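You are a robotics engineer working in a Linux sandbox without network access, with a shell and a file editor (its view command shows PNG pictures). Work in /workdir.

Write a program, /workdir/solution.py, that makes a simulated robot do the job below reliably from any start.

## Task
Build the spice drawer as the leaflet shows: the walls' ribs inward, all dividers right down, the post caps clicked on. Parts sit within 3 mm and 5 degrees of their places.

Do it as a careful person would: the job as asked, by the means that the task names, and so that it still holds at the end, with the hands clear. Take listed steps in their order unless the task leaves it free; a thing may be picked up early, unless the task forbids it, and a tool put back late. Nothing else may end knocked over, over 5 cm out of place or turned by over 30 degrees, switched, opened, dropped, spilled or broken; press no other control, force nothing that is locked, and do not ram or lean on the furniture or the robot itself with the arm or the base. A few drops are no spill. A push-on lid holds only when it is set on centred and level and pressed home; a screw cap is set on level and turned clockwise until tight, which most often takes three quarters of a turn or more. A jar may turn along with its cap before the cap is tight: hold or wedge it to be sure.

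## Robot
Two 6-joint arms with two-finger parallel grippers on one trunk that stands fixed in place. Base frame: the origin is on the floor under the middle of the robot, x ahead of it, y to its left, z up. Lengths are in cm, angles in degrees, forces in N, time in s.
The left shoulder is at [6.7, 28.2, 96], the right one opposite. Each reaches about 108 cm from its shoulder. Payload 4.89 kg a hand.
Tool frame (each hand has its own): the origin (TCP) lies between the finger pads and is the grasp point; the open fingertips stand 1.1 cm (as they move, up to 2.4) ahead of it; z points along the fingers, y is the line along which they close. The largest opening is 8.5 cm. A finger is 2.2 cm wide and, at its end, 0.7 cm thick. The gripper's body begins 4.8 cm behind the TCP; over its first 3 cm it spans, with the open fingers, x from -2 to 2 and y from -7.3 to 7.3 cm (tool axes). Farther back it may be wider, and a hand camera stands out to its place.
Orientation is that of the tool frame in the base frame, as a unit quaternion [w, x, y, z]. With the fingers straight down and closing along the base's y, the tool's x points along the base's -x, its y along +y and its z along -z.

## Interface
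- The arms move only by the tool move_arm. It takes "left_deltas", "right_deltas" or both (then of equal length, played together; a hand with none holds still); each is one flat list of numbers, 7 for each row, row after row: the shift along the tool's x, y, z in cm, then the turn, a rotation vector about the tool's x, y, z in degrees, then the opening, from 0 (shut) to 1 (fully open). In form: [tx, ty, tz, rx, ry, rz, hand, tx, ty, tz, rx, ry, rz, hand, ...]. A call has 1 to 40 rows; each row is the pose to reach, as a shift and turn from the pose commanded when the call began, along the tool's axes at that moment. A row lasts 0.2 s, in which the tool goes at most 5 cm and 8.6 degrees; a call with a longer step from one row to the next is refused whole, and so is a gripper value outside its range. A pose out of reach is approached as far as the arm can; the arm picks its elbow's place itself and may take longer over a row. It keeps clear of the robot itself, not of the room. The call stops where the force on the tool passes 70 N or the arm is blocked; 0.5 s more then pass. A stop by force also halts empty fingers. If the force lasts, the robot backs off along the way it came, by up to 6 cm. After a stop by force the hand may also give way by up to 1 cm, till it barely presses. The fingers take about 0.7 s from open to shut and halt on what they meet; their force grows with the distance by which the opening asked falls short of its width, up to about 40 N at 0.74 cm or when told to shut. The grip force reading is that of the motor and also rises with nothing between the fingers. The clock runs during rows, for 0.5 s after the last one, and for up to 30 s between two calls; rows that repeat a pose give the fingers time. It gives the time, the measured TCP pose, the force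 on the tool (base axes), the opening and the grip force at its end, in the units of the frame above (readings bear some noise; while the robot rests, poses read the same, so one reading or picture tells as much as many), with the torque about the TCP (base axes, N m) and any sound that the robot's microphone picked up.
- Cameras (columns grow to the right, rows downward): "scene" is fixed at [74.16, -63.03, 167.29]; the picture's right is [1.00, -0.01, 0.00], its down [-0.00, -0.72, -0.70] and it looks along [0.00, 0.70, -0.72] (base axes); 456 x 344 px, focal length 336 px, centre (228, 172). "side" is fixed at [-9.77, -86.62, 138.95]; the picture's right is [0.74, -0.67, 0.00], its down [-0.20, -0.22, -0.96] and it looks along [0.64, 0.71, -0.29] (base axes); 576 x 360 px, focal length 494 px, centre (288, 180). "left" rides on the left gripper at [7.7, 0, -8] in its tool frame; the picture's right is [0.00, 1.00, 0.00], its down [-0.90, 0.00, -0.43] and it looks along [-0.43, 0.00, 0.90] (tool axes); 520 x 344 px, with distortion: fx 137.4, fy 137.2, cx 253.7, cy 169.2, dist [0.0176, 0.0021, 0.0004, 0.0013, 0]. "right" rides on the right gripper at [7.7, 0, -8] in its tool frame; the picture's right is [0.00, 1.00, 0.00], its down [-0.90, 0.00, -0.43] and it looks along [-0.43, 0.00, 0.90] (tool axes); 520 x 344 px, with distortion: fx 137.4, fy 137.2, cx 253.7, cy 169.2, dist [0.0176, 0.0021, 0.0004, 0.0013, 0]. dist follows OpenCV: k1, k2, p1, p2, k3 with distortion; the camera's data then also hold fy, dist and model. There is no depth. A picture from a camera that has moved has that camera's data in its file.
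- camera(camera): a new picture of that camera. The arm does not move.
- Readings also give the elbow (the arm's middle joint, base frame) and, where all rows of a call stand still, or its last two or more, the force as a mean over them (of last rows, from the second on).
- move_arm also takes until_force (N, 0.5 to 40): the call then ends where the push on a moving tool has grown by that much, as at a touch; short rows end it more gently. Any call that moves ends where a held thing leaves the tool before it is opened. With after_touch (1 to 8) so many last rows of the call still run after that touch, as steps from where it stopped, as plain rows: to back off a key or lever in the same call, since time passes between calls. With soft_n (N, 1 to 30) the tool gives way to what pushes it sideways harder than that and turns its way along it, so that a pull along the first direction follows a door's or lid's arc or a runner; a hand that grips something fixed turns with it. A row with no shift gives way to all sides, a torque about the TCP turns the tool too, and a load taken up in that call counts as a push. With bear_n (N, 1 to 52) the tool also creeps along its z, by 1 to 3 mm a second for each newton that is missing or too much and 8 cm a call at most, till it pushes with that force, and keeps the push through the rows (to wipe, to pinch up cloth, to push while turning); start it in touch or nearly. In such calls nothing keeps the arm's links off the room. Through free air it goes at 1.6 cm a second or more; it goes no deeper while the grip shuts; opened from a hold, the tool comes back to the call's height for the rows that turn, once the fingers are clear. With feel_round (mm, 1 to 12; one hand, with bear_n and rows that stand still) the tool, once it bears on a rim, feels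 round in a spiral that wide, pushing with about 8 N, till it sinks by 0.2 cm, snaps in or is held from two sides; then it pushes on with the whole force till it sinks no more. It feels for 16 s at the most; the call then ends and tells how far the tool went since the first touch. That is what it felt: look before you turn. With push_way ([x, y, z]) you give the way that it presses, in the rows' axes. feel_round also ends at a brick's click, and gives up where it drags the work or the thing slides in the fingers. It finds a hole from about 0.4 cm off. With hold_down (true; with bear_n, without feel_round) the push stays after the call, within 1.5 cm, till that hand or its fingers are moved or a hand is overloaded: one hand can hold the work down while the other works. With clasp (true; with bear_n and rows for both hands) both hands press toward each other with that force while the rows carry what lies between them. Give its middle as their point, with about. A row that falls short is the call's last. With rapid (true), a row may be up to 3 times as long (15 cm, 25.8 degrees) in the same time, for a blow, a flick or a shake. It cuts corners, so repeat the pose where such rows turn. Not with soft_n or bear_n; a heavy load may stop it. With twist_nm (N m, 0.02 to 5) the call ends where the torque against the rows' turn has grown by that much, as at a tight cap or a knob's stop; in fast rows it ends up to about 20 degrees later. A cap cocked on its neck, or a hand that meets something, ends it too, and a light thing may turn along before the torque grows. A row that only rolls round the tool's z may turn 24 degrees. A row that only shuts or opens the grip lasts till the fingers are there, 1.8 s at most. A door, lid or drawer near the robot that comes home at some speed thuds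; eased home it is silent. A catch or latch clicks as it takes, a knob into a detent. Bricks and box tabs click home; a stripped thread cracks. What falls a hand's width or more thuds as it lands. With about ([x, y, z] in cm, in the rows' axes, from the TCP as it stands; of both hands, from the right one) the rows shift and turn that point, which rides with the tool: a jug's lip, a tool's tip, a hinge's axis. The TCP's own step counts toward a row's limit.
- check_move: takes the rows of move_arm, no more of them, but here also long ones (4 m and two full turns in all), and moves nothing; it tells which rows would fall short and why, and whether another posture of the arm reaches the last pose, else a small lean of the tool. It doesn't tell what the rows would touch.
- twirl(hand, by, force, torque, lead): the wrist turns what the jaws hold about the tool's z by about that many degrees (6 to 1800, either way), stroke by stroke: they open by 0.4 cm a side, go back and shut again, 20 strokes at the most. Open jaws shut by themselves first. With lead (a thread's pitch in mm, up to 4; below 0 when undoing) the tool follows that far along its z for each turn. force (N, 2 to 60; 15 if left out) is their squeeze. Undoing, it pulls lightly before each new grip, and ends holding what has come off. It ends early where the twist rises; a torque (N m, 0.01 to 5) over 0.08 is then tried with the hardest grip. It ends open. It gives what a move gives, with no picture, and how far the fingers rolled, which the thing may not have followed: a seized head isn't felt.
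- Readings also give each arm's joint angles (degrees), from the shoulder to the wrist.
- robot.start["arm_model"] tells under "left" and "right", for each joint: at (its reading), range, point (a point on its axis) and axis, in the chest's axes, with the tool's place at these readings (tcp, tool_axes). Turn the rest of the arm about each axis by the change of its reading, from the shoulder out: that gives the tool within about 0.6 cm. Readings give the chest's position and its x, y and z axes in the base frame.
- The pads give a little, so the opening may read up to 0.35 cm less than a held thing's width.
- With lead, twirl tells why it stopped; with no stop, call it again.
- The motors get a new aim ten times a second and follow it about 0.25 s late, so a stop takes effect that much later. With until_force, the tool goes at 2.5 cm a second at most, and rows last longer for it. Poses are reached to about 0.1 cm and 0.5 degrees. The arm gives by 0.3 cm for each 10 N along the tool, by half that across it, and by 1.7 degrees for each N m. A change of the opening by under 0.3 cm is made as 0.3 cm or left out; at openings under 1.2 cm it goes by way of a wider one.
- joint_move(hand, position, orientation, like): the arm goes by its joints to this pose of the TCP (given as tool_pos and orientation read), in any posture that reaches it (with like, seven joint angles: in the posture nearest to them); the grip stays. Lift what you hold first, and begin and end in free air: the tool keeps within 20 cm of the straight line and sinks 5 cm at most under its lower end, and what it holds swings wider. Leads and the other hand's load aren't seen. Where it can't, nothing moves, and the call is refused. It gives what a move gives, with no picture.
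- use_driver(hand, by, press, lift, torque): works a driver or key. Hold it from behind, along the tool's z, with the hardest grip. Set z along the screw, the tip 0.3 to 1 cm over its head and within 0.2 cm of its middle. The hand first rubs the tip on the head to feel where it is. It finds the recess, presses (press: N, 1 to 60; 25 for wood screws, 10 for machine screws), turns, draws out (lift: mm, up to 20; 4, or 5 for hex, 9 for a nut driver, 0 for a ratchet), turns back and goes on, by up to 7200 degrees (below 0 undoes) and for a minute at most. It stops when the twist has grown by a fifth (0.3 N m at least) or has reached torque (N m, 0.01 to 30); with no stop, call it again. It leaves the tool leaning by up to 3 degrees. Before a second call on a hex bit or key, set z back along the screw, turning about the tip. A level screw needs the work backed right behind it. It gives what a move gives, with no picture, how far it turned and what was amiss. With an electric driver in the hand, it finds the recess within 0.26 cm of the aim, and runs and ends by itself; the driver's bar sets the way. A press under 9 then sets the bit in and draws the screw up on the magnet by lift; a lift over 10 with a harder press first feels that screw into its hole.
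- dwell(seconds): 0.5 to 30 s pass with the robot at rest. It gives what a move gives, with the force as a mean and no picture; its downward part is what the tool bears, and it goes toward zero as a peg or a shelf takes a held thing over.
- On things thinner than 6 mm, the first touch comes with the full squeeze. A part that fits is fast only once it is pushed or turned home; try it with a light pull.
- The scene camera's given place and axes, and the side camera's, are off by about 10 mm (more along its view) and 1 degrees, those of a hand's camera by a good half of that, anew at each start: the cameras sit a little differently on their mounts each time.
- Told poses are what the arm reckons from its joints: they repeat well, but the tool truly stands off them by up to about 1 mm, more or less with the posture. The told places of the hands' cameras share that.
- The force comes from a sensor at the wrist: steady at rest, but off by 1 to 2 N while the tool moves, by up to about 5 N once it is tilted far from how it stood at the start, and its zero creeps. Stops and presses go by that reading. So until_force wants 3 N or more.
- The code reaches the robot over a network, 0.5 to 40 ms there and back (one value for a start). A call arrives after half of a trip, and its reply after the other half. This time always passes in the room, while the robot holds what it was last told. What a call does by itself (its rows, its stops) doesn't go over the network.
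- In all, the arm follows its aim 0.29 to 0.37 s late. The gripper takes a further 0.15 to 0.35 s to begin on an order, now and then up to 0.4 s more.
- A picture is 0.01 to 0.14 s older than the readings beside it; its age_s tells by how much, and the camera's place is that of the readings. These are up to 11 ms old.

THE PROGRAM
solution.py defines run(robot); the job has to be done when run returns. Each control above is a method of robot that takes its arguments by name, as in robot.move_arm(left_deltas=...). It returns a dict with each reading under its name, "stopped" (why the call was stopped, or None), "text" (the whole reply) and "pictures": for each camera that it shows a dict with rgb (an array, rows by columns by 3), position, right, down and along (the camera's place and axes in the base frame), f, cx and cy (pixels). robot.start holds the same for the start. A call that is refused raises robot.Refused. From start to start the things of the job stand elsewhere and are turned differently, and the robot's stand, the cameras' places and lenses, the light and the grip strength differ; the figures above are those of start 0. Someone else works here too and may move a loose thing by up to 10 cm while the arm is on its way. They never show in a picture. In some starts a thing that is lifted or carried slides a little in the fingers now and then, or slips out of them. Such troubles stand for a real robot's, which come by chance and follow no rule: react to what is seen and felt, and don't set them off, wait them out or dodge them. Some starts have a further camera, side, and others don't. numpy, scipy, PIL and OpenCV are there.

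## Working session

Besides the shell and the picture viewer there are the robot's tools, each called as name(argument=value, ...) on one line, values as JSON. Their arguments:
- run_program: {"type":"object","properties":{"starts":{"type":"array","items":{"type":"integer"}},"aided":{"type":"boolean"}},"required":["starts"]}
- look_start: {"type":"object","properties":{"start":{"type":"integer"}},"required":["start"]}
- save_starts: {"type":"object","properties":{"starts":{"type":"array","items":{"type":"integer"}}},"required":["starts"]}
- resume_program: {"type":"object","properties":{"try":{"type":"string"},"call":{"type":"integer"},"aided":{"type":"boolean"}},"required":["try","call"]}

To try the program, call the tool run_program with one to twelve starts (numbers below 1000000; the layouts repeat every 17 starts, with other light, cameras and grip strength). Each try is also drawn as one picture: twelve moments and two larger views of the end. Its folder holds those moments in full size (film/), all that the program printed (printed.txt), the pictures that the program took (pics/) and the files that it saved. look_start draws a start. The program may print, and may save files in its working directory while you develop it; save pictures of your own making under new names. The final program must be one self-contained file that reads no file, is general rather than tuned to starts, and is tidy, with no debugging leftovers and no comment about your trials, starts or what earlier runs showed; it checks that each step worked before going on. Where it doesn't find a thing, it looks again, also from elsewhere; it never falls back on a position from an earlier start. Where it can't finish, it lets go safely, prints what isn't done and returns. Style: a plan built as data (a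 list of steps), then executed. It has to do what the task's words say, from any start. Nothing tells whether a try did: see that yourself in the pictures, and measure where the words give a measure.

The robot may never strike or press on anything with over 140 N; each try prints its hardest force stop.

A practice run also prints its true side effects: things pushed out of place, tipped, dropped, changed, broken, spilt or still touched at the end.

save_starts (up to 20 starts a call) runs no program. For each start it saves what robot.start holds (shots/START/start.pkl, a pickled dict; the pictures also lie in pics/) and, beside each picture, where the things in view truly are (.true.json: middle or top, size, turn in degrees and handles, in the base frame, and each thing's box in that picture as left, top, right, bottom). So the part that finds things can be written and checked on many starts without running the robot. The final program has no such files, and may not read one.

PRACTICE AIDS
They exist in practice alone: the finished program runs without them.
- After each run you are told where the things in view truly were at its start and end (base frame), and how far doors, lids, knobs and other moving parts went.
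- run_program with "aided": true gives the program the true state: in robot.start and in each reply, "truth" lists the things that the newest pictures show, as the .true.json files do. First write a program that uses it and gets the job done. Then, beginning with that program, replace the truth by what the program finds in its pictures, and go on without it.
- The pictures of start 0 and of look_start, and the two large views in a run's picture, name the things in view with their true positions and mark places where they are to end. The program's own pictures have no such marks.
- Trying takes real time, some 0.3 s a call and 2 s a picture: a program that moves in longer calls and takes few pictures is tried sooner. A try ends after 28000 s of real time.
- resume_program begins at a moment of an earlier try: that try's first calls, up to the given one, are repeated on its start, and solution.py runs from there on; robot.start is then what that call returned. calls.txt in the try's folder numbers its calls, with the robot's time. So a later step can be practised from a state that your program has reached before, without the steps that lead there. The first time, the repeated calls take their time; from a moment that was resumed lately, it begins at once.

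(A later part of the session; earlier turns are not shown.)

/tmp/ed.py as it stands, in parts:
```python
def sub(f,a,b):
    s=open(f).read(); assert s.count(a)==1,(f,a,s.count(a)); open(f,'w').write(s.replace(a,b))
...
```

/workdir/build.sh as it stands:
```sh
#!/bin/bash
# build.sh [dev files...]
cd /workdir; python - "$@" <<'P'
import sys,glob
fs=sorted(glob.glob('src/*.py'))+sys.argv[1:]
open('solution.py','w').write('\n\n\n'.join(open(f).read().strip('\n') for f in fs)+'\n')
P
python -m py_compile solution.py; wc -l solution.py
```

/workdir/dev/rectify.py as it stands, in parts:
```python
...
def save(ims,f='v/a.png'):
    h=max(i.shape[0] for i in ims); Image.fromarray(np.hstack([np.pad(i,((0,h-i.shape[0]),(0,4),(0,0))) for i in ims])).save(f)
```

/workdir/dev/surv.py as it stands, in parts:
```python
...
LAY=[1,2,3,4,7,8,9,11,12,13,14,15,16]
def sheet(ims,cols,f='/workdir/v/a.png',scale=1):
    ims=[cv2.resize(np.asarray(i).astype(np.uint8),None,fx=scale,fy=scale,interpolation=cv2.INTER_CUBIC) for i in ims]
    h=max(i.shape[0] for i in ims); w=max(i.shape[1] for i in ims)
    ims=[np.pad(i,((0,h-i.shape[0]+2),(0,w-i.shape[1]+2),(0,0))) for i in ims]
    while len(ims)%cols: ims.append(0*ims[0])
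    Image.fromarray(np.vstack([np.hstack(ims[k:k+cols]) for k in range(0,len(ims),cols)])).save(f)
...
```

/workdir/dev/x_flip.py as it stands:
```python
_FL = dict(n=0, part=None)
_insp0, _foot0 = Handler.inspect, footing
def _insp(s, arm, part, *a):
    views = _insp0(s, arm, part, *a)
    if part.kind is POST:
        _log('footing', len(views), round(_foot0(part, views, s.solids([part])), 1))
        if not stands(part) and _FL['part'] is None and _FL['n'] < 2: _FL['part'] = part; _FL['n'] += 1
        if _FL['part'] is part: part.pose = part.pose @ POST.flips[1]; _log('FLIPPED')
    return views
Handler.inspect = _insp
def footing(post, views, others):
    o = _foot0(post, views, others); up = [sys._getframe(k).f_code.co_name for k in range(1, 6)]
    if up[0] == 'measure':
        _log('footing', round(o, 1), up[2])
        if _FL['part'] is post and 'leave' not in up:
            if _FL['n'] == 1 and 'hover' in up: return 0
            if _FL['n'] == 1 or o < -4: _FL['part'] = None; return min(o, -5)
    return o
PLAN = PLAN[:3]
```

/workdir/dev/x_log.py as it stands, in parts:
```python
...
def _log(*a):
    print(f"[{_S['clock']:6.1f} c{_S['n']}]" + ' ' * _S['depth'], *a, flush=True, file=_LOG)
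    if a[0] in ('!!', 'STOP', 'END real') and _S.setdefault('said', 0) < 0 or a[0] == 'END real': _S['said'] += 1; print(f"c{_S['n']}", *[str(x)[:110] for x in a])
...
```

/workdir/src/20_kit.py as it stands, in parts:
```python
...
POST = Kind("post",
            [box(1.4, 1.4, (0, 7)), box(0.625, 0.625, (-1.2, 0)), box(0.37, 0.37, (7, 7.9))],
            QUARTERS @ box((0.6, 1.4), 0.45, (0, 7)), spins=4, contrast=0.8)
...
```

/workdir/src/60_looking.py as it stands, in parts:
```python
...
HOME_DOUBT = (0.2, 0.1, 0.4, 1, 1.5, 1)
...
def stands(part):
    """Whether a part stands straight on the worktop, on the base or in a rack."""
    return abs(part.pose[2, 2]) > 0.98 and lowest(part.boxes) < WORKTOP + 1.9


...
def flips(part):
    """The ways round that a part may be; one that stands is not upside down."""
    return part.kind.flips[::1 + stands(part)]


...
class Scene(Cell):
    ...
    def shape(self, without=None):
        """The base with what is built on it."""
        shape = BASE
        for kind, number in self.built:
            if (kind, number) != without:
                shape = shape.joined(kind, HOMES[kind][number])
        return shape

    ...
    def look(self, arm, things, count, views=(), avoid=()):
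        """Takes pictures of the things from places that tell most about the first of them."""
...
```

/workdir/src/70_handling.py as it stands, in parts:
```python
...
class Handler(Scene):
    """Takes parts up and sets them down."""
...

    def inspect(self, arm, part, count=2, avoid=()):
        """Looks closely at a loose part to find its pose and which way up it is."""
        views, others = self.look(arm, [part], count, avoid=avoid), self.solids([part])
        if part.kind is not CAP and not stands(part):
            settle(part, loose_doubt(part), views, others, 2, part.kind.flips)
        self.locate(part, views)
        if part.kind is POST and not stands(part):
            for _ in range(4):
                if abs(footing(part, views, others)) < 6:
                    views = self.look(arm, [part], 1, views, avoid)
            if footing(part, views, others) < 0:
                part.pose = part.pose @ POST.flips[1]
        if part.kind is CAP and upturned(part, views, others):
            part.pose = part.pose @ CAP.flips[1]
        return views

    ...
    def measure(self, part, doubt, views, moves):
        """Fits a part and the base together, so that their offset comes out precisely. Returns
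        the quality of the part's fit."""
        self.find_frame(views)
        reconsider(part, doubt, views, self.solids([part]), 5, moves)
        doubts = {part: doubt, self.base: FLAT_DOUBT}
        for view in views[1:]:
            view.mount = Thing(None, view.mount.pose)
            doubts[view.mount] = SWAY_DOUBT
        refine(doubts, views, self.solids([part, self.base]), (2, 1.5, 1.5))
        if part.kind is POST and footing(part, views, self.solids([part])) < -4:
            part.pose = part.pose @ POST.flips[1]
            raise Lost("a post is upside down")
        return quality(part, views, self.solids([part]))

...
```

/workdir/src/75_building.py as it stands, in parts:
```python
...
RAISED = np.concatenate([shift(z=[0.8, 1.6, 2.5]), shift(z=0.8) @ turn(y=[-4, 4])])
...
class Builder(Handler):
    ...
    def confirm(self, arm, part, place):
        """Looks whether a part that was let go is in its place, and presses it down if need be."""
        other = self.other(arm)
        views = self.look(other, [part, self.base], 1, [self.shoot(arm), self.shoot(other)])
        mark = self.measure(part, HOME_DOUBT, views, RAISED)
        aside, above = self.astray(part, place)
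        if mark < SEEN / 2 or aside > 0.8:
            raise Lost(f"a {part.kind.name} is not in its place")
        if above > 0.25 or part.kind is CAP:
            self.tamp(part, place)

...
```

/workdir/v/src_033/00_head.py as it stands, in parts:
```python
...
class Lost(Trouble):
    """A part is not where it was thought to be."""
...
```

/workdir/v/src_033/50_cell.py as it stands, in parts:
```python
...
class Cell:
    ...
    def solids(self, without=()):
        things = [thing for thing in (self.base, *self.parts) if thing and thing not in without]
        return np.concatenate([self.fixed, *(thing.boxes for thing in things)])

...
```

```bash
cd /workdir; for r in 188 148 149 186; do echo == $r; grep -h "footing\|FLIPPED\|!!\|hand_over\|put_aside\|leave" runs/045_start$r/log.txt | sed 's/  */ /g' | cut -c1-70 | awk '{printf "%s | ", $0} END{print ""}'; done
```

```text
== 188
[ 122.1 c57] leave right [-5. 5. 0.] | [ 160.9 c77] leave right [-5. -5. 0.] | [ 194.0 c92] footing 2 10.7 | [ 194.0 c92] FLIPPED | [ 223.8 c105] footing -0.5 hover | [ 242.2 c116] footing 0.7 confirm | [ 242.2 c116] !! Lost a post is upside down | [ 332.0 c165] footing 2 6.3 | [ 332.0 c165] FLIPPED | [ 352.5 c172] leave right [-5.5 -0. 1.4] | [ 367.9 c178] footing -3.2 hover | [ 386.9 c187] footing 2 6.3 | [ 386.9 c187] FLIPPED | [ 419.4 c200] footing 8.1 hover | [ 439.8 c211] footing -5.4 confirm | [ 439.8 c211] !! Lost a post is upside down | [ 539.7 c261] footing 2 -3.1 | [ 556.1 c268] leave right [ 0.53 -3.53 1.4 ] | [ 572.1 c274] footing 14.9 hover | [ 596.4 c283] footing 2 4.8 | [ 622.5 c291] leave left [-9. 3.5 1.4] | [ 638.6 c297] footing 9.9 hover | [ 670.5 c314] footing 6 4.9 | [ 699.2 c326] footing 17.6 hover | [ 717.1 c337] footing 15.9 confirm | [ 733.5 c342] footing 2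 9.2 | [ 769.5 c354] footing 5.9 hover | [ 790.2 c365] footing 6.9 confirm | [ 799.7 c369] footing 2 3.1 | [ 823.8 c381] footing 4.1 hover | [ 841.7 c392] footing 4.0 confirm | [ 861.2 c404] footing 6 10.1 | [ 892.3 c417] footing -1.8 hover | [ 906.6 c427] footing 6.4 confirm | 
== 148
[ 115.4 c57] leave left [-5. -5. 0.] | [ 156.8 c79] leave left [-5. 5. 0.] | [ 183.7 c93] footing 2 7.4 | [ 206.9 c106] footing 10.4 hover | [ 227.4 c117] footing 10.8 confirm | [ 240.2 c122] footing 2 5.6 | [ 267.3 c135] footing 12.7 hover | [ 285.3 c146] footing 17.0 confirm | [ 293.4 c150] footing 2 6.9 | [ 293.4 c150] FLIPPED | [ 327.8 c164] footing -14.5 hover | [ 347.0 c175] footing -7.6 confirm | [ 347.0 c175] !! Lost a post is upside down | [ 438.3 c222] footing 2 2.6 | [ 455.8 c229] leave left [ 0. -2.5 1.4] | [ 469.6 c235] footing 13.2 hover | [ 487.6 c244] footing 2 13.5 | [ 487.6 c244] FLIPPED | [ 519.8 c258] footing -11.7 hover | [ 519.8 c258] !! Lost a post is upside down | [ 524.2 c259] put_aside left | [ 524.2 c259] leave left [-0. 2.5 1.4] | [ 542.2 c266] footing -11.0 hover | [ 542.2 c266] !! Lost a post is upside down | [ 542.2 c266] leave left [ 8.47 -2.47 1.4 ] | [ 559.5 c273] footing -11.0 hover | [ 559.5 c273] !! Lost a post is upside down | [ 664.5 c326] footing 3 10.7 | [ 683.9 c333] leave left [ 0.5 -0. 1.4] | [ 699.0 c339] footing 10.7 hover | [ 716.6 c347] footing 2 12.6 | [ 751.7 c361] footing 26.5 hover | [ 772.8 c372] footing 13.7 confirm | [ 781.0 c376] footing 2 7.1 | [ 812.6 c389] footing 17.1 hover | [ 827.3 c399] footing 8.0 confirm | 
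== 149
[ 117.7 c57] leave left [-5. -5. 0.] | [ 165.3 c79] leave left [-5. 5. 0.] | [ 200.9 c93] footing 2 5.5 | [ 237.1 c107] footing 13.2 hover | [ 258.4 c118] footing 10.9 confirm | [ 272.6 c123] footing 2 2.2 | [ 305.2 c136] footing 5.8 hover | [ 323.1 c147] footing 11.1 confirm | [ 340.1 c152] footing 2 4.4 | [ 367.5 c165] footing 11.1 hover | [ 385.7 c176] footing 12.0 confirm | [ 403.3 c181] footing 2 7.1 | [ 403.3 c181] FLIPPED | [ 435.3 c194] footing -4.7 hover | [ 456.3 c205] footing -8.9 confirm | [ 456.3 c205] !! Lost a post is upside down | [ 555.4 c254] footing 2 0.1 | [ 579.3 c261] leave left [-0. 2.5 1.4] | [ 599.4 c267] footing 7.9 hover | [ 624.1 c278] footing 3 6.6 | [ 624.1 c278] FLIPPED | [ 658.3 c292] footing -6.0 hover | [ 658.3 c292] !! Lost a post is upside down | [ 666.1 c294] put_aside right | [ 666.1 c294] leave right [0. 3.5 1.4] | [ 684.4 c301] footing -10.5 hover | [ 684.4 c301] !! Lost a post is upside down | [ 684.4 c301] leave right [6. 3.5 1.4] | [ 693.3 c307] footing -7.8 hover | [ 693.3 c307] !! Lost a post is upside down | [ 792.6 c361] footing 2 12.9 | [ 825.6 c375] footing 16.3 hover | [ 845.2 c386] footing 12.8 confirm | 
== 186
[ 116.9 c57] leave left [-5. 5. 0.] | [ 154.9 c78] leave right [-5. -5. 0.] | [ 163.5 c80] !! Lost a cap slipped out of the right hand | [ 266.3 c130] footing 2 9.3 | [ 266.3 c130] FLIPPED | [ 294.4 c138] leave right [-5.5 -0. 1.4] | [ 308.2 c144] footing -16.3 hover | [ 308.2 c144] !! Lost a post is upside down | [ 315.8 c146] put_aside right | [ 315.8 c146] leave right [2.5 0. 1.4] | [ 335.2 c153] footing -4.8 hover | [ 335.2 c153] !! Lost a post is upside down | [ 335.2 c153] leave right [-0. 2.5 1.4] | [ 362.6 c161] footing -7.7 hover | [ 362.6 c161] !! Lost a post is upside down | [ 465.5 c214] footing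 2 11.3 | [ 465.5 c214] FLIPPED | [ 495.3 c227] footing -3.7 hover | [ 513.8 c238] footing -1.9 confirm | [ 513.8 c238] !! Lost a post is upside down | [ 609.6 c285] footing 2 3.7 | [ 632.4 c292] leave left [0. 3.5 1.4] | [ 648.6 c298] footing 6.3 hover | [ 677.5 c313] footing 5 11.0 | [ 677.5 c313] FLIPPED | [ 709.1 c327] footing -6.0 hover | [ 709.1 c327] !! Lost a post is upside down | [ 713.0 c328] put_aside left | [ 713.0 c328] leave left [6. 2.5 1.4] | [ 725.4 c334] footing -9.6 hover | [ 725.4 c334] !! Lost a post is upside down | [ 725.4 c334] leave left [-5.5 -6. 1.4] | [ 750.8 c342] footing -13.1 hover | [ 750.8 c342] !! Lost a post is upside down | [ 850.5 c395] footing 3 6.7 | [ 876.0 c403] leave right [-2.5 -0. 1.4] | [ 890.5 c409] footing 15.8 hover | [ 909.9 c418] footing 2 14.1 | [ 940.8 c431] footing 12.1 hover | [ 960.2 c442] footing 16.2 confirm | [ 970.4 c446] footing 2 3.4 | [ 998.9 c459] footing 13.2 hover | [1018.0 c470] footing 5.7 confirm | [1027.0 c474] footing 2 5.3 | [1057.6 c487] footing 10.7 hover | [1079.2 c498] footing 11.6 confirm | [1086.7 c502] footing 2 5.2 | [1113.1 c515] footing 5.5 hover | [1131.7 c526] footing 5.1 confirm | 
```

```bash
cd /workdir; export OMP_NUM_THREADS=1 OPENBLAS_NUM_THREADS=1; python - <<'E'
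exec(open('/tmp/ed.py').read())
sub('src/70_handling.py','''            part.pose = part.pose @ POST.flips[1]
            raise Lost("a post is upside down")
''','''            part.pose = part.pose @ POST.flips[1]
''')
sub('src/70_handling.py','''        """Fits a part and the base together, so that their offset comes out precisely. Returns
        the quality of the part's fit."""''','''        """Fits a part and the base together, so that their offset comes out precisely, and checks
        which way up a post is. Returns the quality of the part's fit."""''')
E
ls runs/044_start190/film; cat > /tmp/ends.py <<'E'
import sys,glob,cv2,numpy as np
from PIL import Image
T=[]
for r in sorted(glob.glob(f'/workdir/runs/{sys.argv[1]}_*')):
    im=np.array(Image.open(sorted(glob.glob(r+'/film/11_*.png'))[0]).convert('RGB')); h,w=im.shape[:2]
    t=cv2.resize(im[int(h*.15):int(h*.85),int(w*.15):int(w*.85)],(520,500),interpolation=cv2.INTER_CUBIC); cv2.putText(t,r[-3:],(5,25),0,.9,(255,255,0),2); T.append(t)
while len(T)%4: T.append(0*T[0])
Image.fromarray(np.vstack([np.hstack(T[i:i+4]) for i in range(0,len(T),4)])).save('/workdir/v/a.png'); print(h,w)
E
python /tmp/ends.py 044
```

```text
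00_0s.png
01_40s.png
02_122s.png
03_178s.png
04_261s.png
05_362s.png
06_578s.png
07_799s.png
08_985s.png
09_1156s.png
10_1427s.png
11_1650s.png
400 640
```

View /workdir/v/a.png

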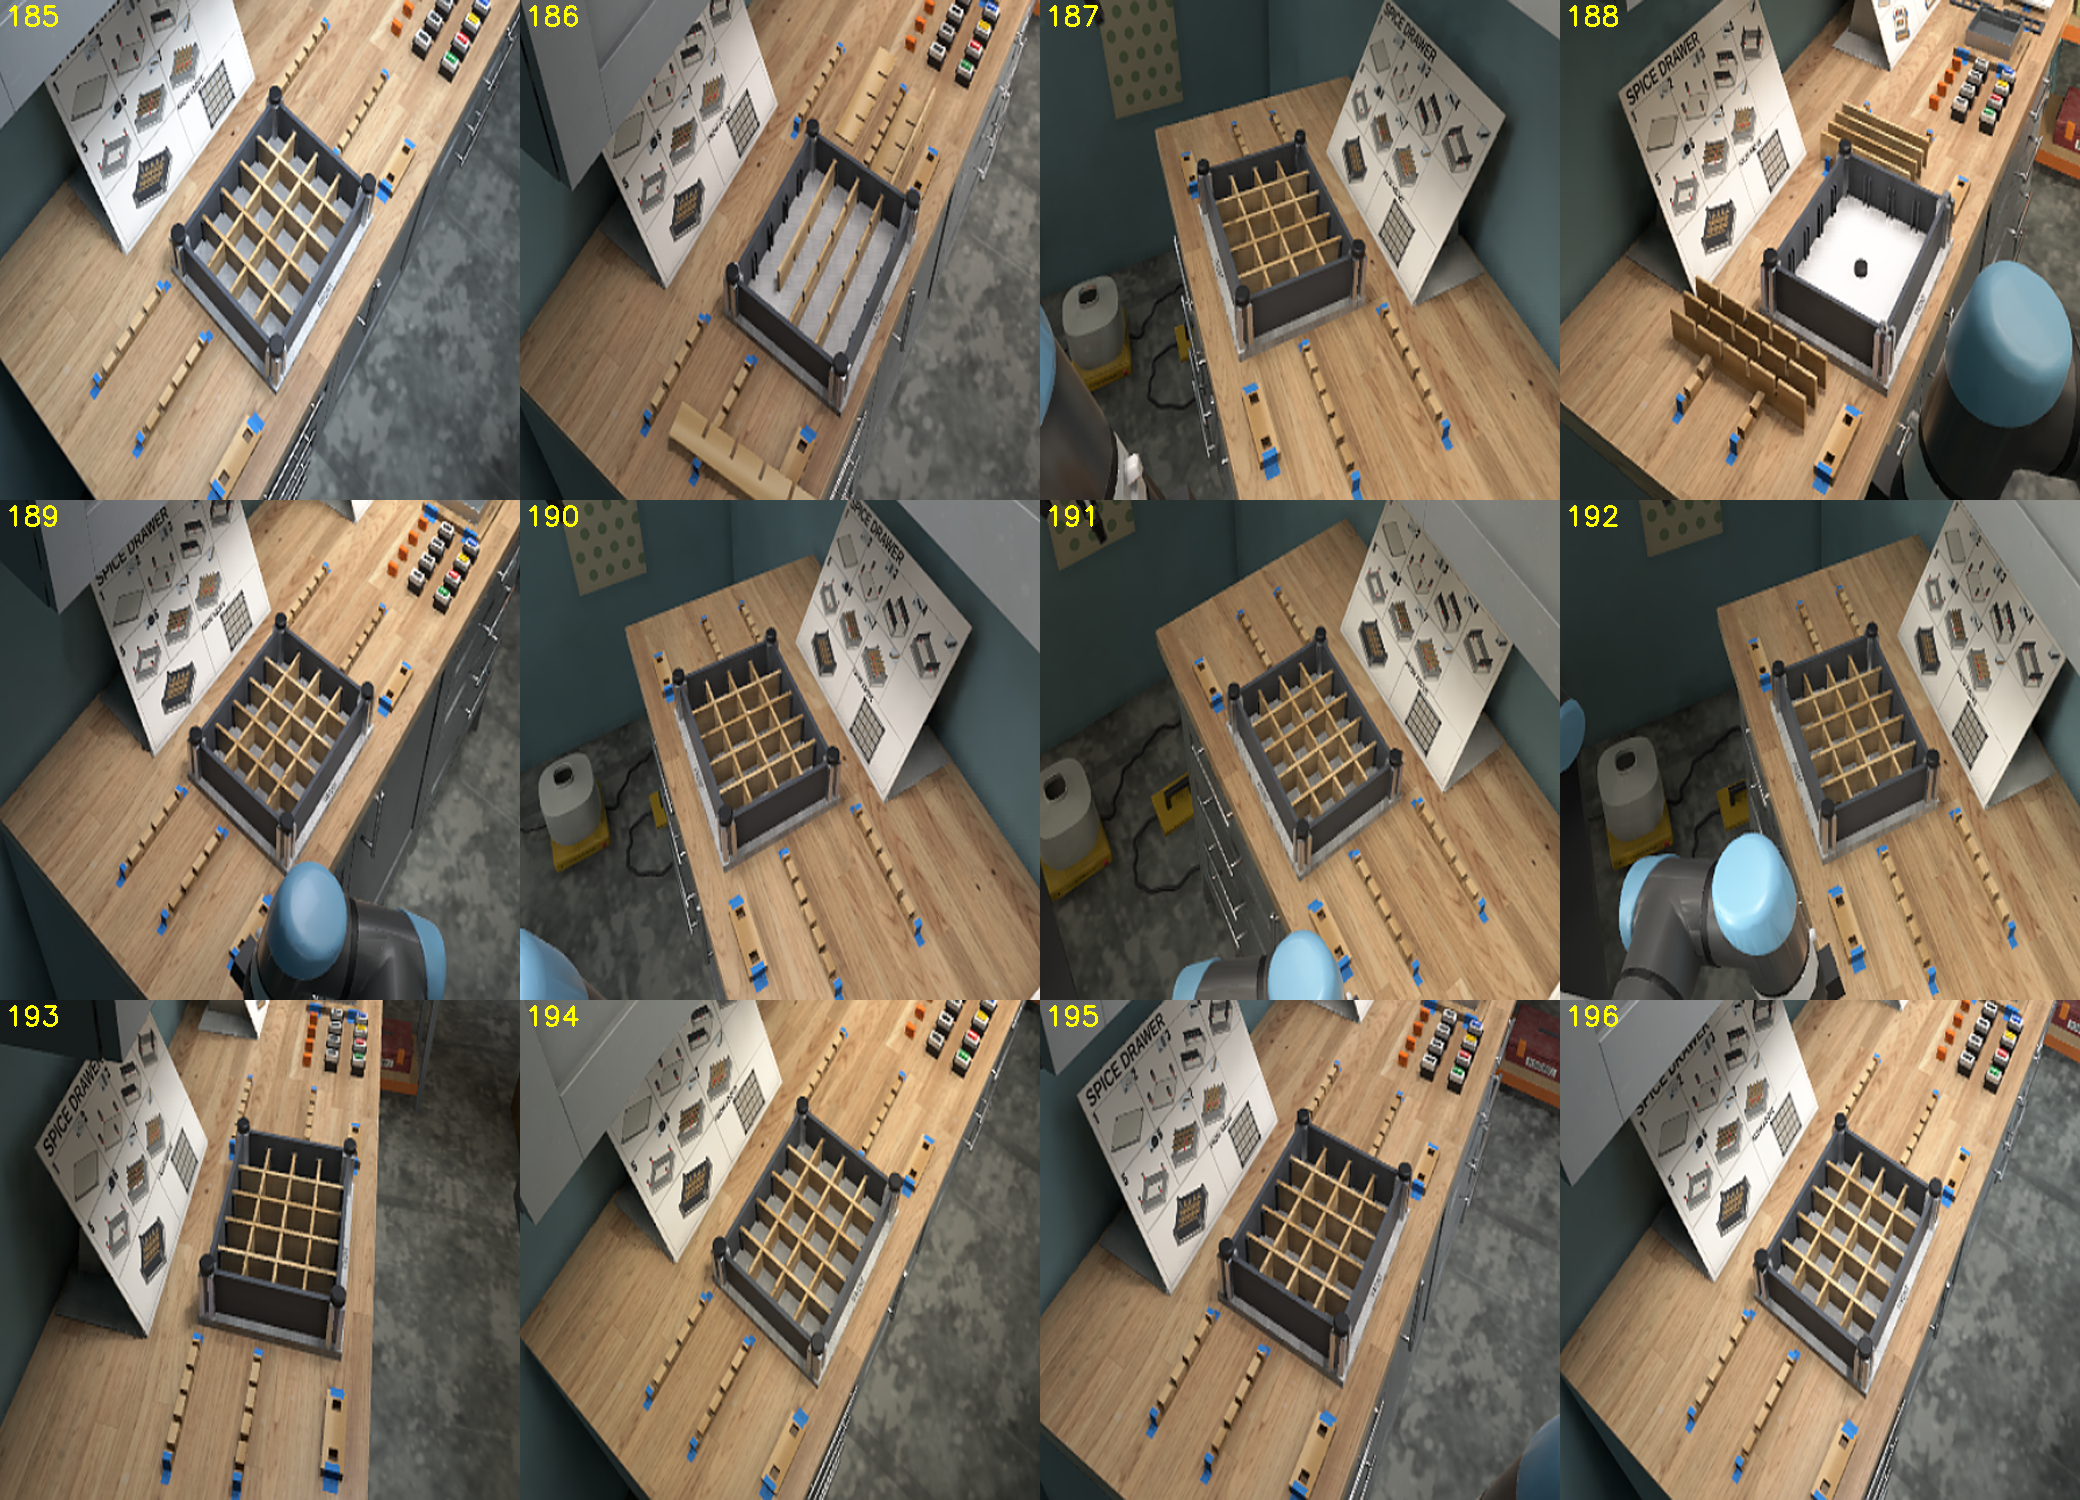

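```bash
cd /workdir; ./build.sh dev/x_log.py dev/x_flip.py
```

```text
2266 solution.py
```

run_program(starts=[148,186])

```text
start 148: the program ran to its end; ended at 762 s after 359 calls; force stops 0; side effects: none; picture: runs/046_start148/film.png
truly, at the start (base frame, cm): corner post middle [66.7, 33.4, 95.5], turned -40.0 degrees; corner post middle [75.2, -13.3, 92.4], turned 79.0 degrees; corner post middle [68.8, 44.0, 95.9], turned -90.0 degrees; corner post middle [69.0, -27.4, 92.4], turned 30.0 degrees; long wall middle [89.3, 45.7, 95.1], turned 0.0 degrees; short wall middle [89.3, -23.3, 95.1], turned -180.0 degrees; long wall middle [89.3, 49.3, 95.1], turned 0.0 degrees; short wall middle [89.3, -26.9, 95.1], turned -180.0 degrees; long divider middle [89.3, 34.5, 94.1], turned 0.0 degrees; long divider middle [89.3, 38.1, 94.1], turned 0.0 degrees; long divider middle [89.3, 41.7, 94.1], turned 0.0 degrees; cross divider middle [89.3, -8.5, 94.1], turned 0.0 degrees; cross divider middle [89.4, -12.1, 94.1], turned 0.0 degrees; cross divider middle [89.4, -15.9, 94.1], turned 0.0 degrees; cross divider middle [89.3, -19.3, 94.1], turned 0.0 degrees; post cap middle [75.8, 54.3, 91.6], turned -42.0 degrees
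truly, at the end (base frame, cm): corner post middle [94.3, 28.0, 95.9], turned -180.0 degrees; corner post middle [70.3, -2.0, 95.9], turned 90.0 degrees; corner post middle [70.3, 28.0, 95.9], turned -89.0 degrees; corner post middle [94.3, -2.0, 95.9], turned 180.0 degrees; long wall middle [89.3, 45.7, 95.1], turned 0.0 degrees; short wall middle [89.3, -23.3, 95.1], turned -180.0 degrees; long wall middle [89.3, 49.3, 95.1], turned 0.0 degrees; short wall middle [89.3, -26.9, 95.1], turned -180.0 degrees; long divider middle [89.3, 34.5, 94.1], turned 0.0 degrees; long divider middle [89.3, 38.1, 94.1], turned 0.0 degrees; long divider middle [89.3, 41.7, 94.1], turned 0.0 degrees; cross divider middle [89.3, -8.5, 94.1], turned 0.0 degrees; cross divider middle [89.4, -12.1, 94.1], turned 0.0 degrees; cross divider middle [89.4, -15.9, 94.1], turned 0.0 degrees; cross divider middle [89.3, -19.3, 94.1], turned 0.0 degrees; post cap middle [75.8, 54.3, 91.6], turned -42.0 degrees
Looking round to go on, as a post is not in its place.
Looking round to go on, as a post slipped out of the left hand.
c359 END real 847 pics 128

start 186: the program ran to its end; ended at 726 s after 335 calls; force stops 0; side effects: none; picture: runs/046_start186/film.png
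truly, at the start (base frame, cm): corner post middle [68.6, 18.1, 95.1], turned 92.0 degrees; corner post middle [62.6, -27.8, 95.5], turned 174.0 degrees; corner post middle [63.8, 24.0, 95.9], turned -90.0 degrees; corner post middle [68.2, -44.0, 95.5], turned 163.0 degrees; long wall middle [84.3, 25.6, 95.1], turned 0.0 degrees; short wall middle [84.3, -43.3, 95.1], turned 180.0 degrees; long wall middle [84.3, 29.2, 95.1], turned 0.0 degrees; short wall middle [84.3, -46.9, 95.1], turned 180.0 degrees; long divider middle [84.3, 14.5, 94.1], turned 0.0 degrees; long divider middle [84.7, 18.1, 94.1], turned 0.0 degrees; long divider middle [84.3, 21.7, 94.1], turned 0.0 degrees; cross divider middle [84.3, -28.5, 94.1], turned 0.0 degrees; cross divider middle [84.3, -32.1, 94.1], turned 0.0 degrees; cross divider middle [84.3, -35.7, 94.1], turned 0.0 degrees; cross divider middle [84.3, -39.3, 94.1], turned 0.0 degrees; post cap middle [71.1, 34.3, 91.6], turned 131.0 degrees
truly, at the end (base frame, cm): corner post middle [89.3, 8.0, 96.2], turned 90.0 degrees; corner post middle [65.3, -22.0, 95.9], turned 90.0 degrees; corner post middle [65.3, 8.0, 95.9], turned -90.0 degrees; corner post middle [89.3, -22.1, 95.9], turned -180.0 degrees; long wall middle [84.3, 25.6, 95.1], turned 0.0 degrees; short wall middle [84.3, -43.3, 95.1], turned 180.0 degrees; long wall middle [84.3, 29.2, 95.1], turned 0.0 degrees; short wall middle [84.3, -46.9, 95.1], turned 180.0 degrees; long divider middle [84.3, 14.5, 94.1], turned 0.0 degrees; long divider middle [84.7, 18.1, 94.1], turned 0.0 degrees; long divider middle [84.3, 21.7, 94.1], turned 0.0 degrees; cross divider middle [84.3, -28.5, 94.1], turned 0.0 degrees; cross divider middle [84.3, -32.1, 94.1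], turned 0.0 degrees; cross divider middle [84.3, -35.7, 94.1], turned 0.0 degrees; cross divider middle [84.3, -39.3, 94.1], turned 0.0 degrees; post cap middle [71.1, 34.3, 91.6], turned 131.0 degrees
Looking round to go on, as a post is not in its place.
c335 END real 825 pics 115
```

```bash
cd /workdir; for r in 148 186; do echo == $r; grep -h "footing\|FLIPPED\|!!\|hand_over\|put_aside\|leave" runs/046_start$r/log.txt | sed 's/  */ /g' | cut -c1-90 | awk '{printf "%s | ", $0} END{print ""}'; done
```

```text
== 148
[ 117.6 c57] leave left [-5. -5. 0.] | [ 158.5 c79] leave left [-5. 5. 0.] | [ 185.4 c93] footing 2 8.3 | [ 208.9 c106] footing 14.0 hover | [ 227.7 c117] footing 6.4 confirm | [ 242.1 c122] footing 2 4.6 | [ 274.0 c135] footing 9.0 hover | [ 293.0 c146] footing 13.1 confirm | [ 301.9 c150] footing 2 7.5 | [ 301.9 c150] FLIPPED | [ 336.1 c164] footing -12.8 hover | [ 355.6 c175] footing -9.0 confirm | [ 355.6 c175] !! Lost a post is not in its place | [ 451.4 c222] footing 2 0.8 | [ 471.1 c229] leave left [ 0. -2.5 1.4] | [ 487.3 c235] footing 13.2 hover | [ 507.2 c244] footing 2 15.1 | [ 507.2 c244] FLIPPED | [ 527.3 c253] !! Lost a post slipped out of the left hand | [ 634.9 c300] footing 2 10.7 | [ 664.1 c313] footing 18.0 hover | [ 683.2 c324] footing 7.8 confirm | [ 697.4 c332] footing 4 8.5 | [ 732.1 c346] footing 3.8 hover | [ 752.8 c357] footing 10.5 confirm | 
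== 186
[ 124.3 c58] leave right [-5. 5. 0.] | [ 166.5 c80] leave right [-5. -5. 0.] | [ 194.4 c94] footing 2 11.1 | [ 194.4 c94] FLIPPED | [ 219.9 c102] leave right [-5.5 -0. 1.4] | [ 233.7 c108] footing -9.8 hover | [ 254.6 c115] footing 10.0 hover | [ 280.3 c126] footing 3 8.5 | [ 280.3 c126] FLIPPED | [ 321.1 c141] footing -10.1 hover | [ 340.5 c152] footing -4.6 confirm | [ 340.5 c152] !! Lost a post is not in its place | [ 437.3 c201] footing 2 8.7 | [ 461.8 c208] leave left [0. 9.5 1.4] | [ 478.6 c214] footing 6.6 hover | [ 497.2 c223] footing 2 7.8 | [ 497.2 c223] FLIPPED | [ 528.7 c237] footing -0.3 hover | [ 547.8 c248] footing -2.5 confirm | [ 561.6 c253] footing 2 7.1 | [ 586.1 c266] footing 6.8 hover | [ 606.4 c277] footing 11.4 confirm | [ 617.1 c281] footing 2 7.2 | [ 646.0 c294] footing 2.9 hover | [ 663.8 c305] footing 8.8 confirm | [ 671.2 c309] footing 2 5.6 | [ 696.3 c322] footing 9.6 hover | [ 717.0 c333] footing 8.7 confirm | 
```

```bash
cd /workdir; python - <<'E'
exec(open('/tmp/ed.py').read())
sub('src/70_handling.py','''        if part.kind is POST and footing(part, views, self.solids([part])) < -4:
            part.pose = part.pose @ POST.flips[1]
''','')
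sub('src/70_handling.py','''        """Fits a part and the base together, so that their offset comes out precisely, and checks
        which way up a post is. Returns the quality of the part's fit."""''','''        """Fits a part and the base together, so that their offset comes out precisely. Returns
        the quality of the part's fit."""''')
sub('src/70_handling.py','''            for _ in range(4):
                if abs(footing(part, views, others)) < 6:
                    views = self.look(arm, [part], 1, views, avoid)
            if footing(part, views, others) < 0:
                part.pose = part.pose @ POST.flips[1]
''','''            self.orient(arm, part, views, avoid)
''')
sub('src/70_handling.py','''    def inspect(self, arm, part, count=2, avoid=()):''','''    def orient(self, arm, post, views, avoid=()):
        """Looks on till it is clear which way up a post is, and corrects its pose if need be."""
        others = self.solids([post])
        for _ in range(4):
            if abs(footing(post, views, others)) < 6:
                views = self.look(arm, [post], 1, views, avoid)
        if footing(post, views, others) < 0:
            post.pose = post.pose @ POST.flips[1]

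    def inspect(self, arm, part, count=2, avoid=()):''')
sub('src/75_building.py','''        mark = self.measure(part, HOME_DOUBT, views, RAISED)
        aside''','''        mark = self.measure(part, HOME_DOUBT, views, RAISED)
        if part.kind is POST:
            self.orient(other, part, views)
        aside''')
E
cat > dev/x_flip.py <<'E'
_FL = dict(n=0, part=None)
_insp0, _foot0, _or0 = Handler.inspect, footing, Handler.orient
def _insp(s, arm, part, *a):
    views = _insp0(s, arm, part, *a)
    if part.kind is POST:
        if not stands(part) and _FL['part'] is None and _FL['n'] < 3: _FL['part'] = part; _FL['n'] += 1
        if _FL['part'] is part: part.pose = part.pose @ POST.flips[1]; _log('FLIPPED')
    return views
Handler.inspect = _insp
def _or(s, arm, post, views, avoid=()):
    _FL['vals'] = []; _or0(s, arm, post, views, avoid); who = sys._getframe(1).f_code.co_name
    _log('footing', who, list(dict.fromkeys(_FL['vals'])))
    if who == 'confirm': _FL['part'] = None
Handler.orient = _or
def footing(post, views, others):
    o = _foot0(post, views, others); _FL['vals'].append(float(round(o, 1))); return o
PLAN = PLAN[:3]
E
./build.sh dev/x_log.py dev/x_flip.py
```

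```text
2269 solution.py
```

run_program(starts=[186,188,183,150])

```text
start 186: the program ran to its end; ended at 1073 s after 486 calls; force stops 0; side effects: none; picture: runs/047_start186/film.png
truly, at the start (base frame, cm): corner post middle [68.6, 18.1, 95.1], turned 92.0 degrees; corner post middle [62.6, -27.8, 95.5], turned 174.0 degrees; corner post middle [63.8, 24.0, 95.9], turned -90.0 degrees; corner post middle [68.2, -44.0, 95.5], turned 163.0 degrees; long wall middle [84.3, 25.6, 95.1], turned 0.0 degrees; short wall middle [84.3, -43.3, 95.1], turned 180.0 degrees; long wall middle [84.3, 29.2, 95.1], turned 0.0 degrees; short wall middle [84.3, -46.9, 95.1], turned 180.0 degrees; long divider middle [84.3, 14.5, 94.1], turned 0.0 degrees; long divider middle [84.7, 18.1, 94.1], turned 0.0 degrees; long divider middle [84.3, 21.7, 94.1], turned 0.0 degrees; cross divider middle [84.3, -28.5, 94.1], turned 0.0 degrees; cross divider middle [84.3, -32.1, 94.1], turned 0.0 degrees; cross divider middle [84.3, -35.7, 94.1], turned 0.0 degrees; cross divider middle [84.3, -39.3, 94.1], turned 0.0 degrees; post cap middle [71.1, 34.3, 91.6], turned 131.0 degrees
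truly, at the end (base frame, cm): corner post middle [89.3, 8.0, 95.9], turned 91.0 degrees; corner post middle [89.3, -22.1, 95.9], turned 180.0 degrees; corner post middle [65.3, 7.9, 95.9], turned -90.0 degrees; corner post middle [65.3, -22.1, 95.9], turned 90.0 degrees; long wall middle [84.3, 25.6, 95.1], turned 0.0 degrees; short wall middle [84.3, -43.3, 95.1], turned 180.0 degrees; long wall middle [84.3, 29.2, 95.1], turned 0.0 degrees; short wall middle [84.3, -46.9, 95.1], turned 180.0 degrees; long divider middle [84.3, 14.5, 94.1], turned 0.0 degrees; long divider middle [84.7, 18.1, 94.1], turned 0.0 degrees; long divider middle [84.3, 21.7, 94.1], turned 0.0 degrees; cross divider middle [84.3, -28.5, 94.1], turned 0.0 degrees; cross divider middle [84.3, -32.1, 94.1], turned 0.0 degrees; cross divider middle [84.3, -35.7, 94.1], turned 0.0 degrees; cross divider middle [84.3, -39.3, 94.1], turned 0.0 degrees; post cap middle [71.1, 34.3, 91.6], turned 131.0 degrees
Looking round to go on, as a post is not in its place.
Looking round to go on, as a post is not in its place.
Looking round to go on, as the left hand missed its grip.
c486 END real 1308 pics 174

start 188: the program ran to its end; ended at 1697 s after 764 calls; force stops 0; side effects: none; picture: runs/047_start188/film.png
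truly, at the start (base frame, cm): corner post middle [67.1, 11.4, 93.3], turned -138.0 degrees; corner post middle [73.1, -27.9, 92.7], turned -71.0 degrees; corner post middle [69.8, 31.4, 95.5], turned -74.0 degrees; corner post middle [68.0, -45.3, 92.4], turned 0.0 degrees; long wall middle [89.3, 25.6, 95.1], turned 0.0 degrees; short wall middle [89.3, -43.3, 95.1], turned 180.0 degrees; long wall middle [89.3, 29.2, 95.1], turned 0.0 degrees; short wall middle [89.3, -46.9, 95.1], turned 180.0 degrees; long divider middle [89.3, 14.5, 94.1], turned 0.0 degrees; long divider middle [89.3, 18.1, 94.1], turned 0.0 degrees; long divider middle [89.3, 21.7, 94.1], turned 0.0 degrees; cross divider middle [89.3, -28.5, 94.1], turned 0.0 degrees; cross divider middle [89.3, -32.1, 94.1], turned 0.0 degrees; cross divider middle [89.3, -35.7, 94.1], turned 0.0 degrees; cross divider middle [89.3, -39.3, 94.1], turned 0.0 degrees; post cap middle [78.8, 38.2, 91.6], turned 70.0 degrees
truly, at the end (base frame, cm): corner post middle [70.3, -22.1, 95.9], turned -89.0 degrees; corner post middle [100.6, 7.6, 92.4], turned 54.0 degrees; corner post middle [70.3, 8.0, 95.9], turned -89.0 degrees; corner post middle [94.3, 8.0, 95.9], turned -1.0 degrees; long wall middle [89.3, 25.6, 95.1], turned 0.0 degrees; short wall middle [89.3, -43.3, 95.1], turned 180.0 degrees; long wall middle [89.3, 29.2, 95.1], turned 0.0 degrees; short wall middle [89.3, -46.9, 95.1], turned 180.0 degrees; long divider middle [89.3, 14.5, 94.1], turned 0.0 degrees; long divider middle [89.3, 18.1, 94.1], turned 0.0 degrees; long divider middle [89.3, 21.7, 94.1], turned 0.0 degrees; cross divider middle [89.3, -28.5, 94.1], turned 0.0 degrees; cross divider middle [89.3, -32.1, 94.1], turned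 0.0 degrees; cross divider middle [89.3, -35.7, 94.1], turned 0.0 degrees; cross divider middle [89.3, -39.3, 94.1], turned 0.0 degrees; post cap middle [78.8, 38.2, 91.6], turned 70.0 degrees
Looking round to go on, as a post is not in its place.
Looking round to go on, as a post slipped out of the right hand.
Looking round to go on, as the right arm was held up.
Looking round to go on, as a post is not in its place.
Looking round to go on, as no hand can take a post from where it lies.
Looking round to go on, as no hand can take a post from where it lies.
Looking round to go on, as a post is not where it was.
Looking round to go on, as no hand can take a post from where it lies.
Looking round to go on, as no hand can take a post from where it lies.
Stopped, as no hand can take a post from where it lies. Not done: set in the four posts
c764 END real 2038 pics 303

start 183: the program ran to its end; ended at 1336 s after 598 calls; force stops 0; side effects: none; picture: runs/047_start183/film.png
truly, at the start (base frame, cm): corner post middle [71.3, 36.3, 92.4], turned -91.0 degrees; corner post middle [63.8, -11.5, 95.9], turned -90.0 degrees; corner post middle [63.8, 44.0, 95.9], turned -90.0 degrees; corner post middle [64.5, -22.0, 95.5], turned 73.0 degrees; long wall middle [84.3, 45.6, 95.1], turned 0.0 degrees; short wall middle [84.3, -23.3, 95.1], turned 180.0 degrees; long wall middle [84.3, 49.2, 95.1], turned 0.0 degrees; short wall middle [84.3, -26.9, 95.1], turned 180.0 degrees; long divider middle [84.3, 34.5, 94.1], turned 0.0 degrees; long divider middle [84.5, 38.0, 94.1], turned 0.0 degrees; long divider middle [84.3, 41.7, 94.1], turned 0.0 degrees; cross divider middle [84.3, -8.5, 94.1], turned 0.0 degrees; cross divider middle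 [84.3, -12.1, 94.1], turned 0.0 degrees; cross divider middle [84.3, -15.7, 94.1], turned 0.0 degrees; cross divider middle [84.3, -19.3, 94.1], turned 0.0 degrees; post cap middle [77.1, 54.6, 91.6], turned 111.0 degrees
truly, at the end (base frame, cm): corner post middle [89.3, -2.1, 95.9], turned -90.0 degrees; corner post middle [65.4, 27.9, 95.9], turned 0.0 degrees; corner post middle [89.3, 28.0, 95.9], turned 89.0 degrees; corner post middle [65.3, -2.0, 95.9], turned -90.0 degrees; long wall middle [84.3, 45.6, 95.1], turned 0.0 degrees; short wall middle [84.3, -23.3, 95.1], turned 180.0 degrees; long wall middle [84.3, 49.2, 95.1], turned 0.0 degrees; short wall middle [84.3, -26.9, 95.1], turned 180.0 degrees; long divider middle [84.3, 34.5, 94.1], turned 0.0 degrees; long divider middle [84.5, 38.0, 94.1], turned 0.0 degrees; long divider middle [84.3, 41.7, 94.1], turned 0.0 degrees; cross divider middle [68.3, 7.0, 95.1], turned 135.0 degrees; cross divider middle [84.3, -12.1, 94.1], turned 0.0 degrees; cross divider middle [84.3, -15.7, 94.1], turned 0.0 degrees; cross divider middle [84.3, -19.3, 94.1], turned 0.0 degrees; post cap middle [77.1, 54.6, 91.6], turned 111.0 degrees
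Looking round to go on, as a post is not in its place.
Looking round to go on, as a post slipped out of the left hand.
Looking round to go on, as a post is not in its place.
Looking round to go on, as a post slipped out of the left hand.
Looking round to go on, as a post is not in its place.
c598 END real 1524 pics 219

start 150: the program ran to its end; ended at 845 s after 405 calls; force stops 0; side effects: none; picture: runs/047_start150/film.png
truly, at the start (base frame, cm): corner post middle [67.9, 22.1, 92.4], turned -13.0 degrees; corner post middle [68.8, -20.1, 95.5], turned 41.0 degrees; corner post middle [63.8, 34.0, 95.9], turned -90.0 degrees; corner post middle [62.6, -39.2, 92.4], turned 120.0 degrees; long wall middle [84.3, 35.6, 95.1], turned 0.0 degrees; short wall middle [84.3, -33.3, 95.1], turned 180.0 degrees; long wall middle [84.3, 39.2, 95.1], turned 0.0 degrees; short wall middle [84.3, -36.9, 95.1], turned 180.0 degrees; long divider middle [84.3, 24.5, 94.1], turned -1.0 degrees; long divider middle [83.8, 28.1, 94.1], turned 0.0 degrees; long divider middle [84.3, 31.7, 94.1], turned 0.0 degrees; cross divider middle [84.3, -18.5, 94.1], turned 0.0 degrees; cross divider middle [84.3, -22.1, 94.1], turned 0.0 degrees; cross divider middle [84.3, -25.7, 94.1], turned 0.0 degrees; cross divider middle [84.3, -29.3, 94.1], turned 0.0 degrees; post cap middle [66.5, 44.3, 91.6], turned 116.0 degrees
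truly, at the end (base frame, cm): corner post middle [65.3, 18.0, 95.9], turned -91.0 degrees; corner post middle [89.3, -12.0, 95.9], turned 90.0 degrees; corner post middle [89.3, 17.9, 95.9], turned -90.0 degrees; corner post middle [65.4, -12.0, 96.2], turned -90.0 degrees; long wall middle [84.3, 35.6, 95.1], turned 0.0 degrees; short wall middle [84.3, -33.3, 95.1], turned 180.0 degrees; long wall middle [84.3, 39.2, 95.1], turned 0.0 degrees; short wall middle [84.3, -36.9, 95.1], turned 180.0 degrees; long divider middle [84.3, 24.5, 94.1], turned -1.0 degrees; long divider middle [83.8, 28.1, 94.1], turned 0.0 degrees; long divider middle [84.3, 31.7, 94.1], turned 0.0 degrees; cross divider middle [84.3, -18.5, 94.1], turned 0.0 degrees; cross divider middle [84.3, -22.1, 94.1], turned 0.0 degrees; cross divider middle [84.3, -25.7, 94.1], turned 0.0 degrees; cross divider middle [84.3, -29.3, 94.1], turned 0.0 degrees; post cap middle [66.5, 44.3, 91.6], turned 116.0 degrees
Looking round to go on, as a post is not in its place.
Looking round to go on, as a post is not in its place.
c405 END real 1027 pics 145
```

```bash
cd /workdir; for r in runs/047_*; do echo == $r; grep -h "footing\|FLIPPED\|!!\|hand_over\|put_aside" $r/log.txt | sed 's/  */ /g' | cut -c1-90 | awk '{printf "%s | ", $0} END{print ""}'; done
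```

```text
== runs/047_start150
[ 234.3 c117] footing confirm [11.4] | [ 290.9 c145] footing confirm [7.4] | [ 304.0 c151] footing inspect [2.6, 6.5] | [ 304.0 c151] FLIPPED | [ 358.6 c175] footing confirm [7.5] | [ 372.8 c181] footing inspect [4.7, 9.9] | [ 372.8 c181] FLIPPED | [ 426.5 c209] footing confirm [-3.3, -4.1, -10.1] | [ 426.5 c209] !! Lost a post is not in its place | [ 592.0 c285] footing inspect [6.0, 13.9] | [ 592.0 c285] FLIPPED | [ 643.7 c310] footing confirm [-8.2] | [ 643.7 c310] !! Lost a post is not in its place | [ 786.0 c379] footing inspect [-7.0] | [ 835.9 c403] footing confirm [7.8] | 
== runs/047_start183
[ 250.2 c116] footing confirm [11.1] | [ 306.9 c144] footing confirm [16.7] | [ 378.2 c175] footing confirm [18.9] | [ 397.9 c180] footing inspect [15.0] | [ 397.9 c180] FLIPPED | [ 462.7 c205] footing confirm [-8.1] | [ 462.7 c205] !! Lost a post is not in its place | [ 586.8 c263] !! Lost a post slipped out of the left hand | [ 696.7 c312] footing inspect [13.0] | [ 696.7 c312] FLIPPED | [ 754.8 c339] footing confirm [-5.0, -9.4] | [ 754.8 c339] !! Lost a post is not in its place | [ 874.6 c394] !! Lost a post slipped out of the left hand | [ 987.2 c445] footing inspect [3.3, 9.2] | [ 987.2 c445] FLIPPED | [1072.5 c476] footing inspect [3.9, 5.5, 8.5] | [1072.5 c476] FLIPPED | [1120.8 c500] footing confirm [-9.8] | [1120.8 c500] !! Lost a post is not in its place | [1278.5 c572] footing inspect [8.3] | [1326.3 c596] footing confirm [8.1] | 
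== runs/047_start186
[ 195.5 c94] footing inspect [6.9] | [ 195.5 c94] FLIPPED | [ 255.5 c117] footing inspect [7.6] | [ 255.5 c117] FLIPPED | [ 309.0 c141] footing confirm [-10.1] | [ 309.0 c141] !! Lost a post is not in its place | [ 474.7 c213] footing inspect [12.9] | [ 474.7 c213] FLIPPED | [ 533.9 c240] footing confirm [-5.9, -10.8] | [ 533.9 c240] !! Lost a post is not in its place | [ 693.3 c311] footing inspect [8.3] | [ 693.3 c311] FLIPPED | [ 711.9 c318] !! Lost the left hand missed its grip | [ 820.9 c367] footing inspect [7.2] | [ 873.6 c391] footing confirm [18.2] | [ 929.7 c419] footing confirm [6.4] | [ 995.9 c449] footing confirm [5.9, 10.7] | [1063.4 c484] footing confirm [2.5, 0.0, 3.0, 6.9] | 
== runs/047_start188
[ 224.4 c102] footing inspect [0.1, 0.0, 0.3, 2.0, 4.1] | [ 224.4 c102] FLIPPED | [ 277.8 c128] footing confirm [-4.4, -9.3] | [ 277.8 c128] !! Lost a post is not in its place | [ 427.9 c201] footing inspect [0.5, 3.8, 8.2] | [ 427.9 c201] FLIPPED | [ 496.9 c231] footing inspect [4.5, 4.8, 5.5, 4.1, 5.9] | [ 496.9 c231] FLIPPED | [ 514.8 c238] !! Lost a post slipped out of the right hand | [ 618.7 c286] footing inspect [7.9] | [ 667.6 c308] !! Trouble the right arm was held up | [ 828.4 c387] footing confirm [10.3] | [ 840.4 c393] footing inspect [2.7, 6.6] | [ 840.4 c393] FLIPPED | [ 896.2 c419] footing confirm [-5.5, -6.0] | [ 896.2 c419] !! Lost a post is not in its place | [1060.8 c497] footing inspect [-1.8, -3.6, -4.9, -6.4] | [1111.1 c521] footing confirm [14.5] | [1121.7 c525] footing inspect [10.7] | [1121.7 c525] !! Lost no hand can take a post from where it lies | [1238.1 c575] footing inspect [10.5] | [1238.1 c575] !! Lost no hand can take a post from where it lies | [1352.4 c621] !! Lost a post is not where it was | [1462.0 c669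] footing inspect [5.8, 9.8] | [1462.0 c669] !! Lost no hand can take a post from where it lies | [1574.0 c715] footing inspect [6.2] | [1574.0 c715] !! Lost no hand can take a post from where it lies | [1685.5 c762] footing inspect [13.4] | [1685.5 c762] !! Lost no hand can take a post from where it lies | 
```

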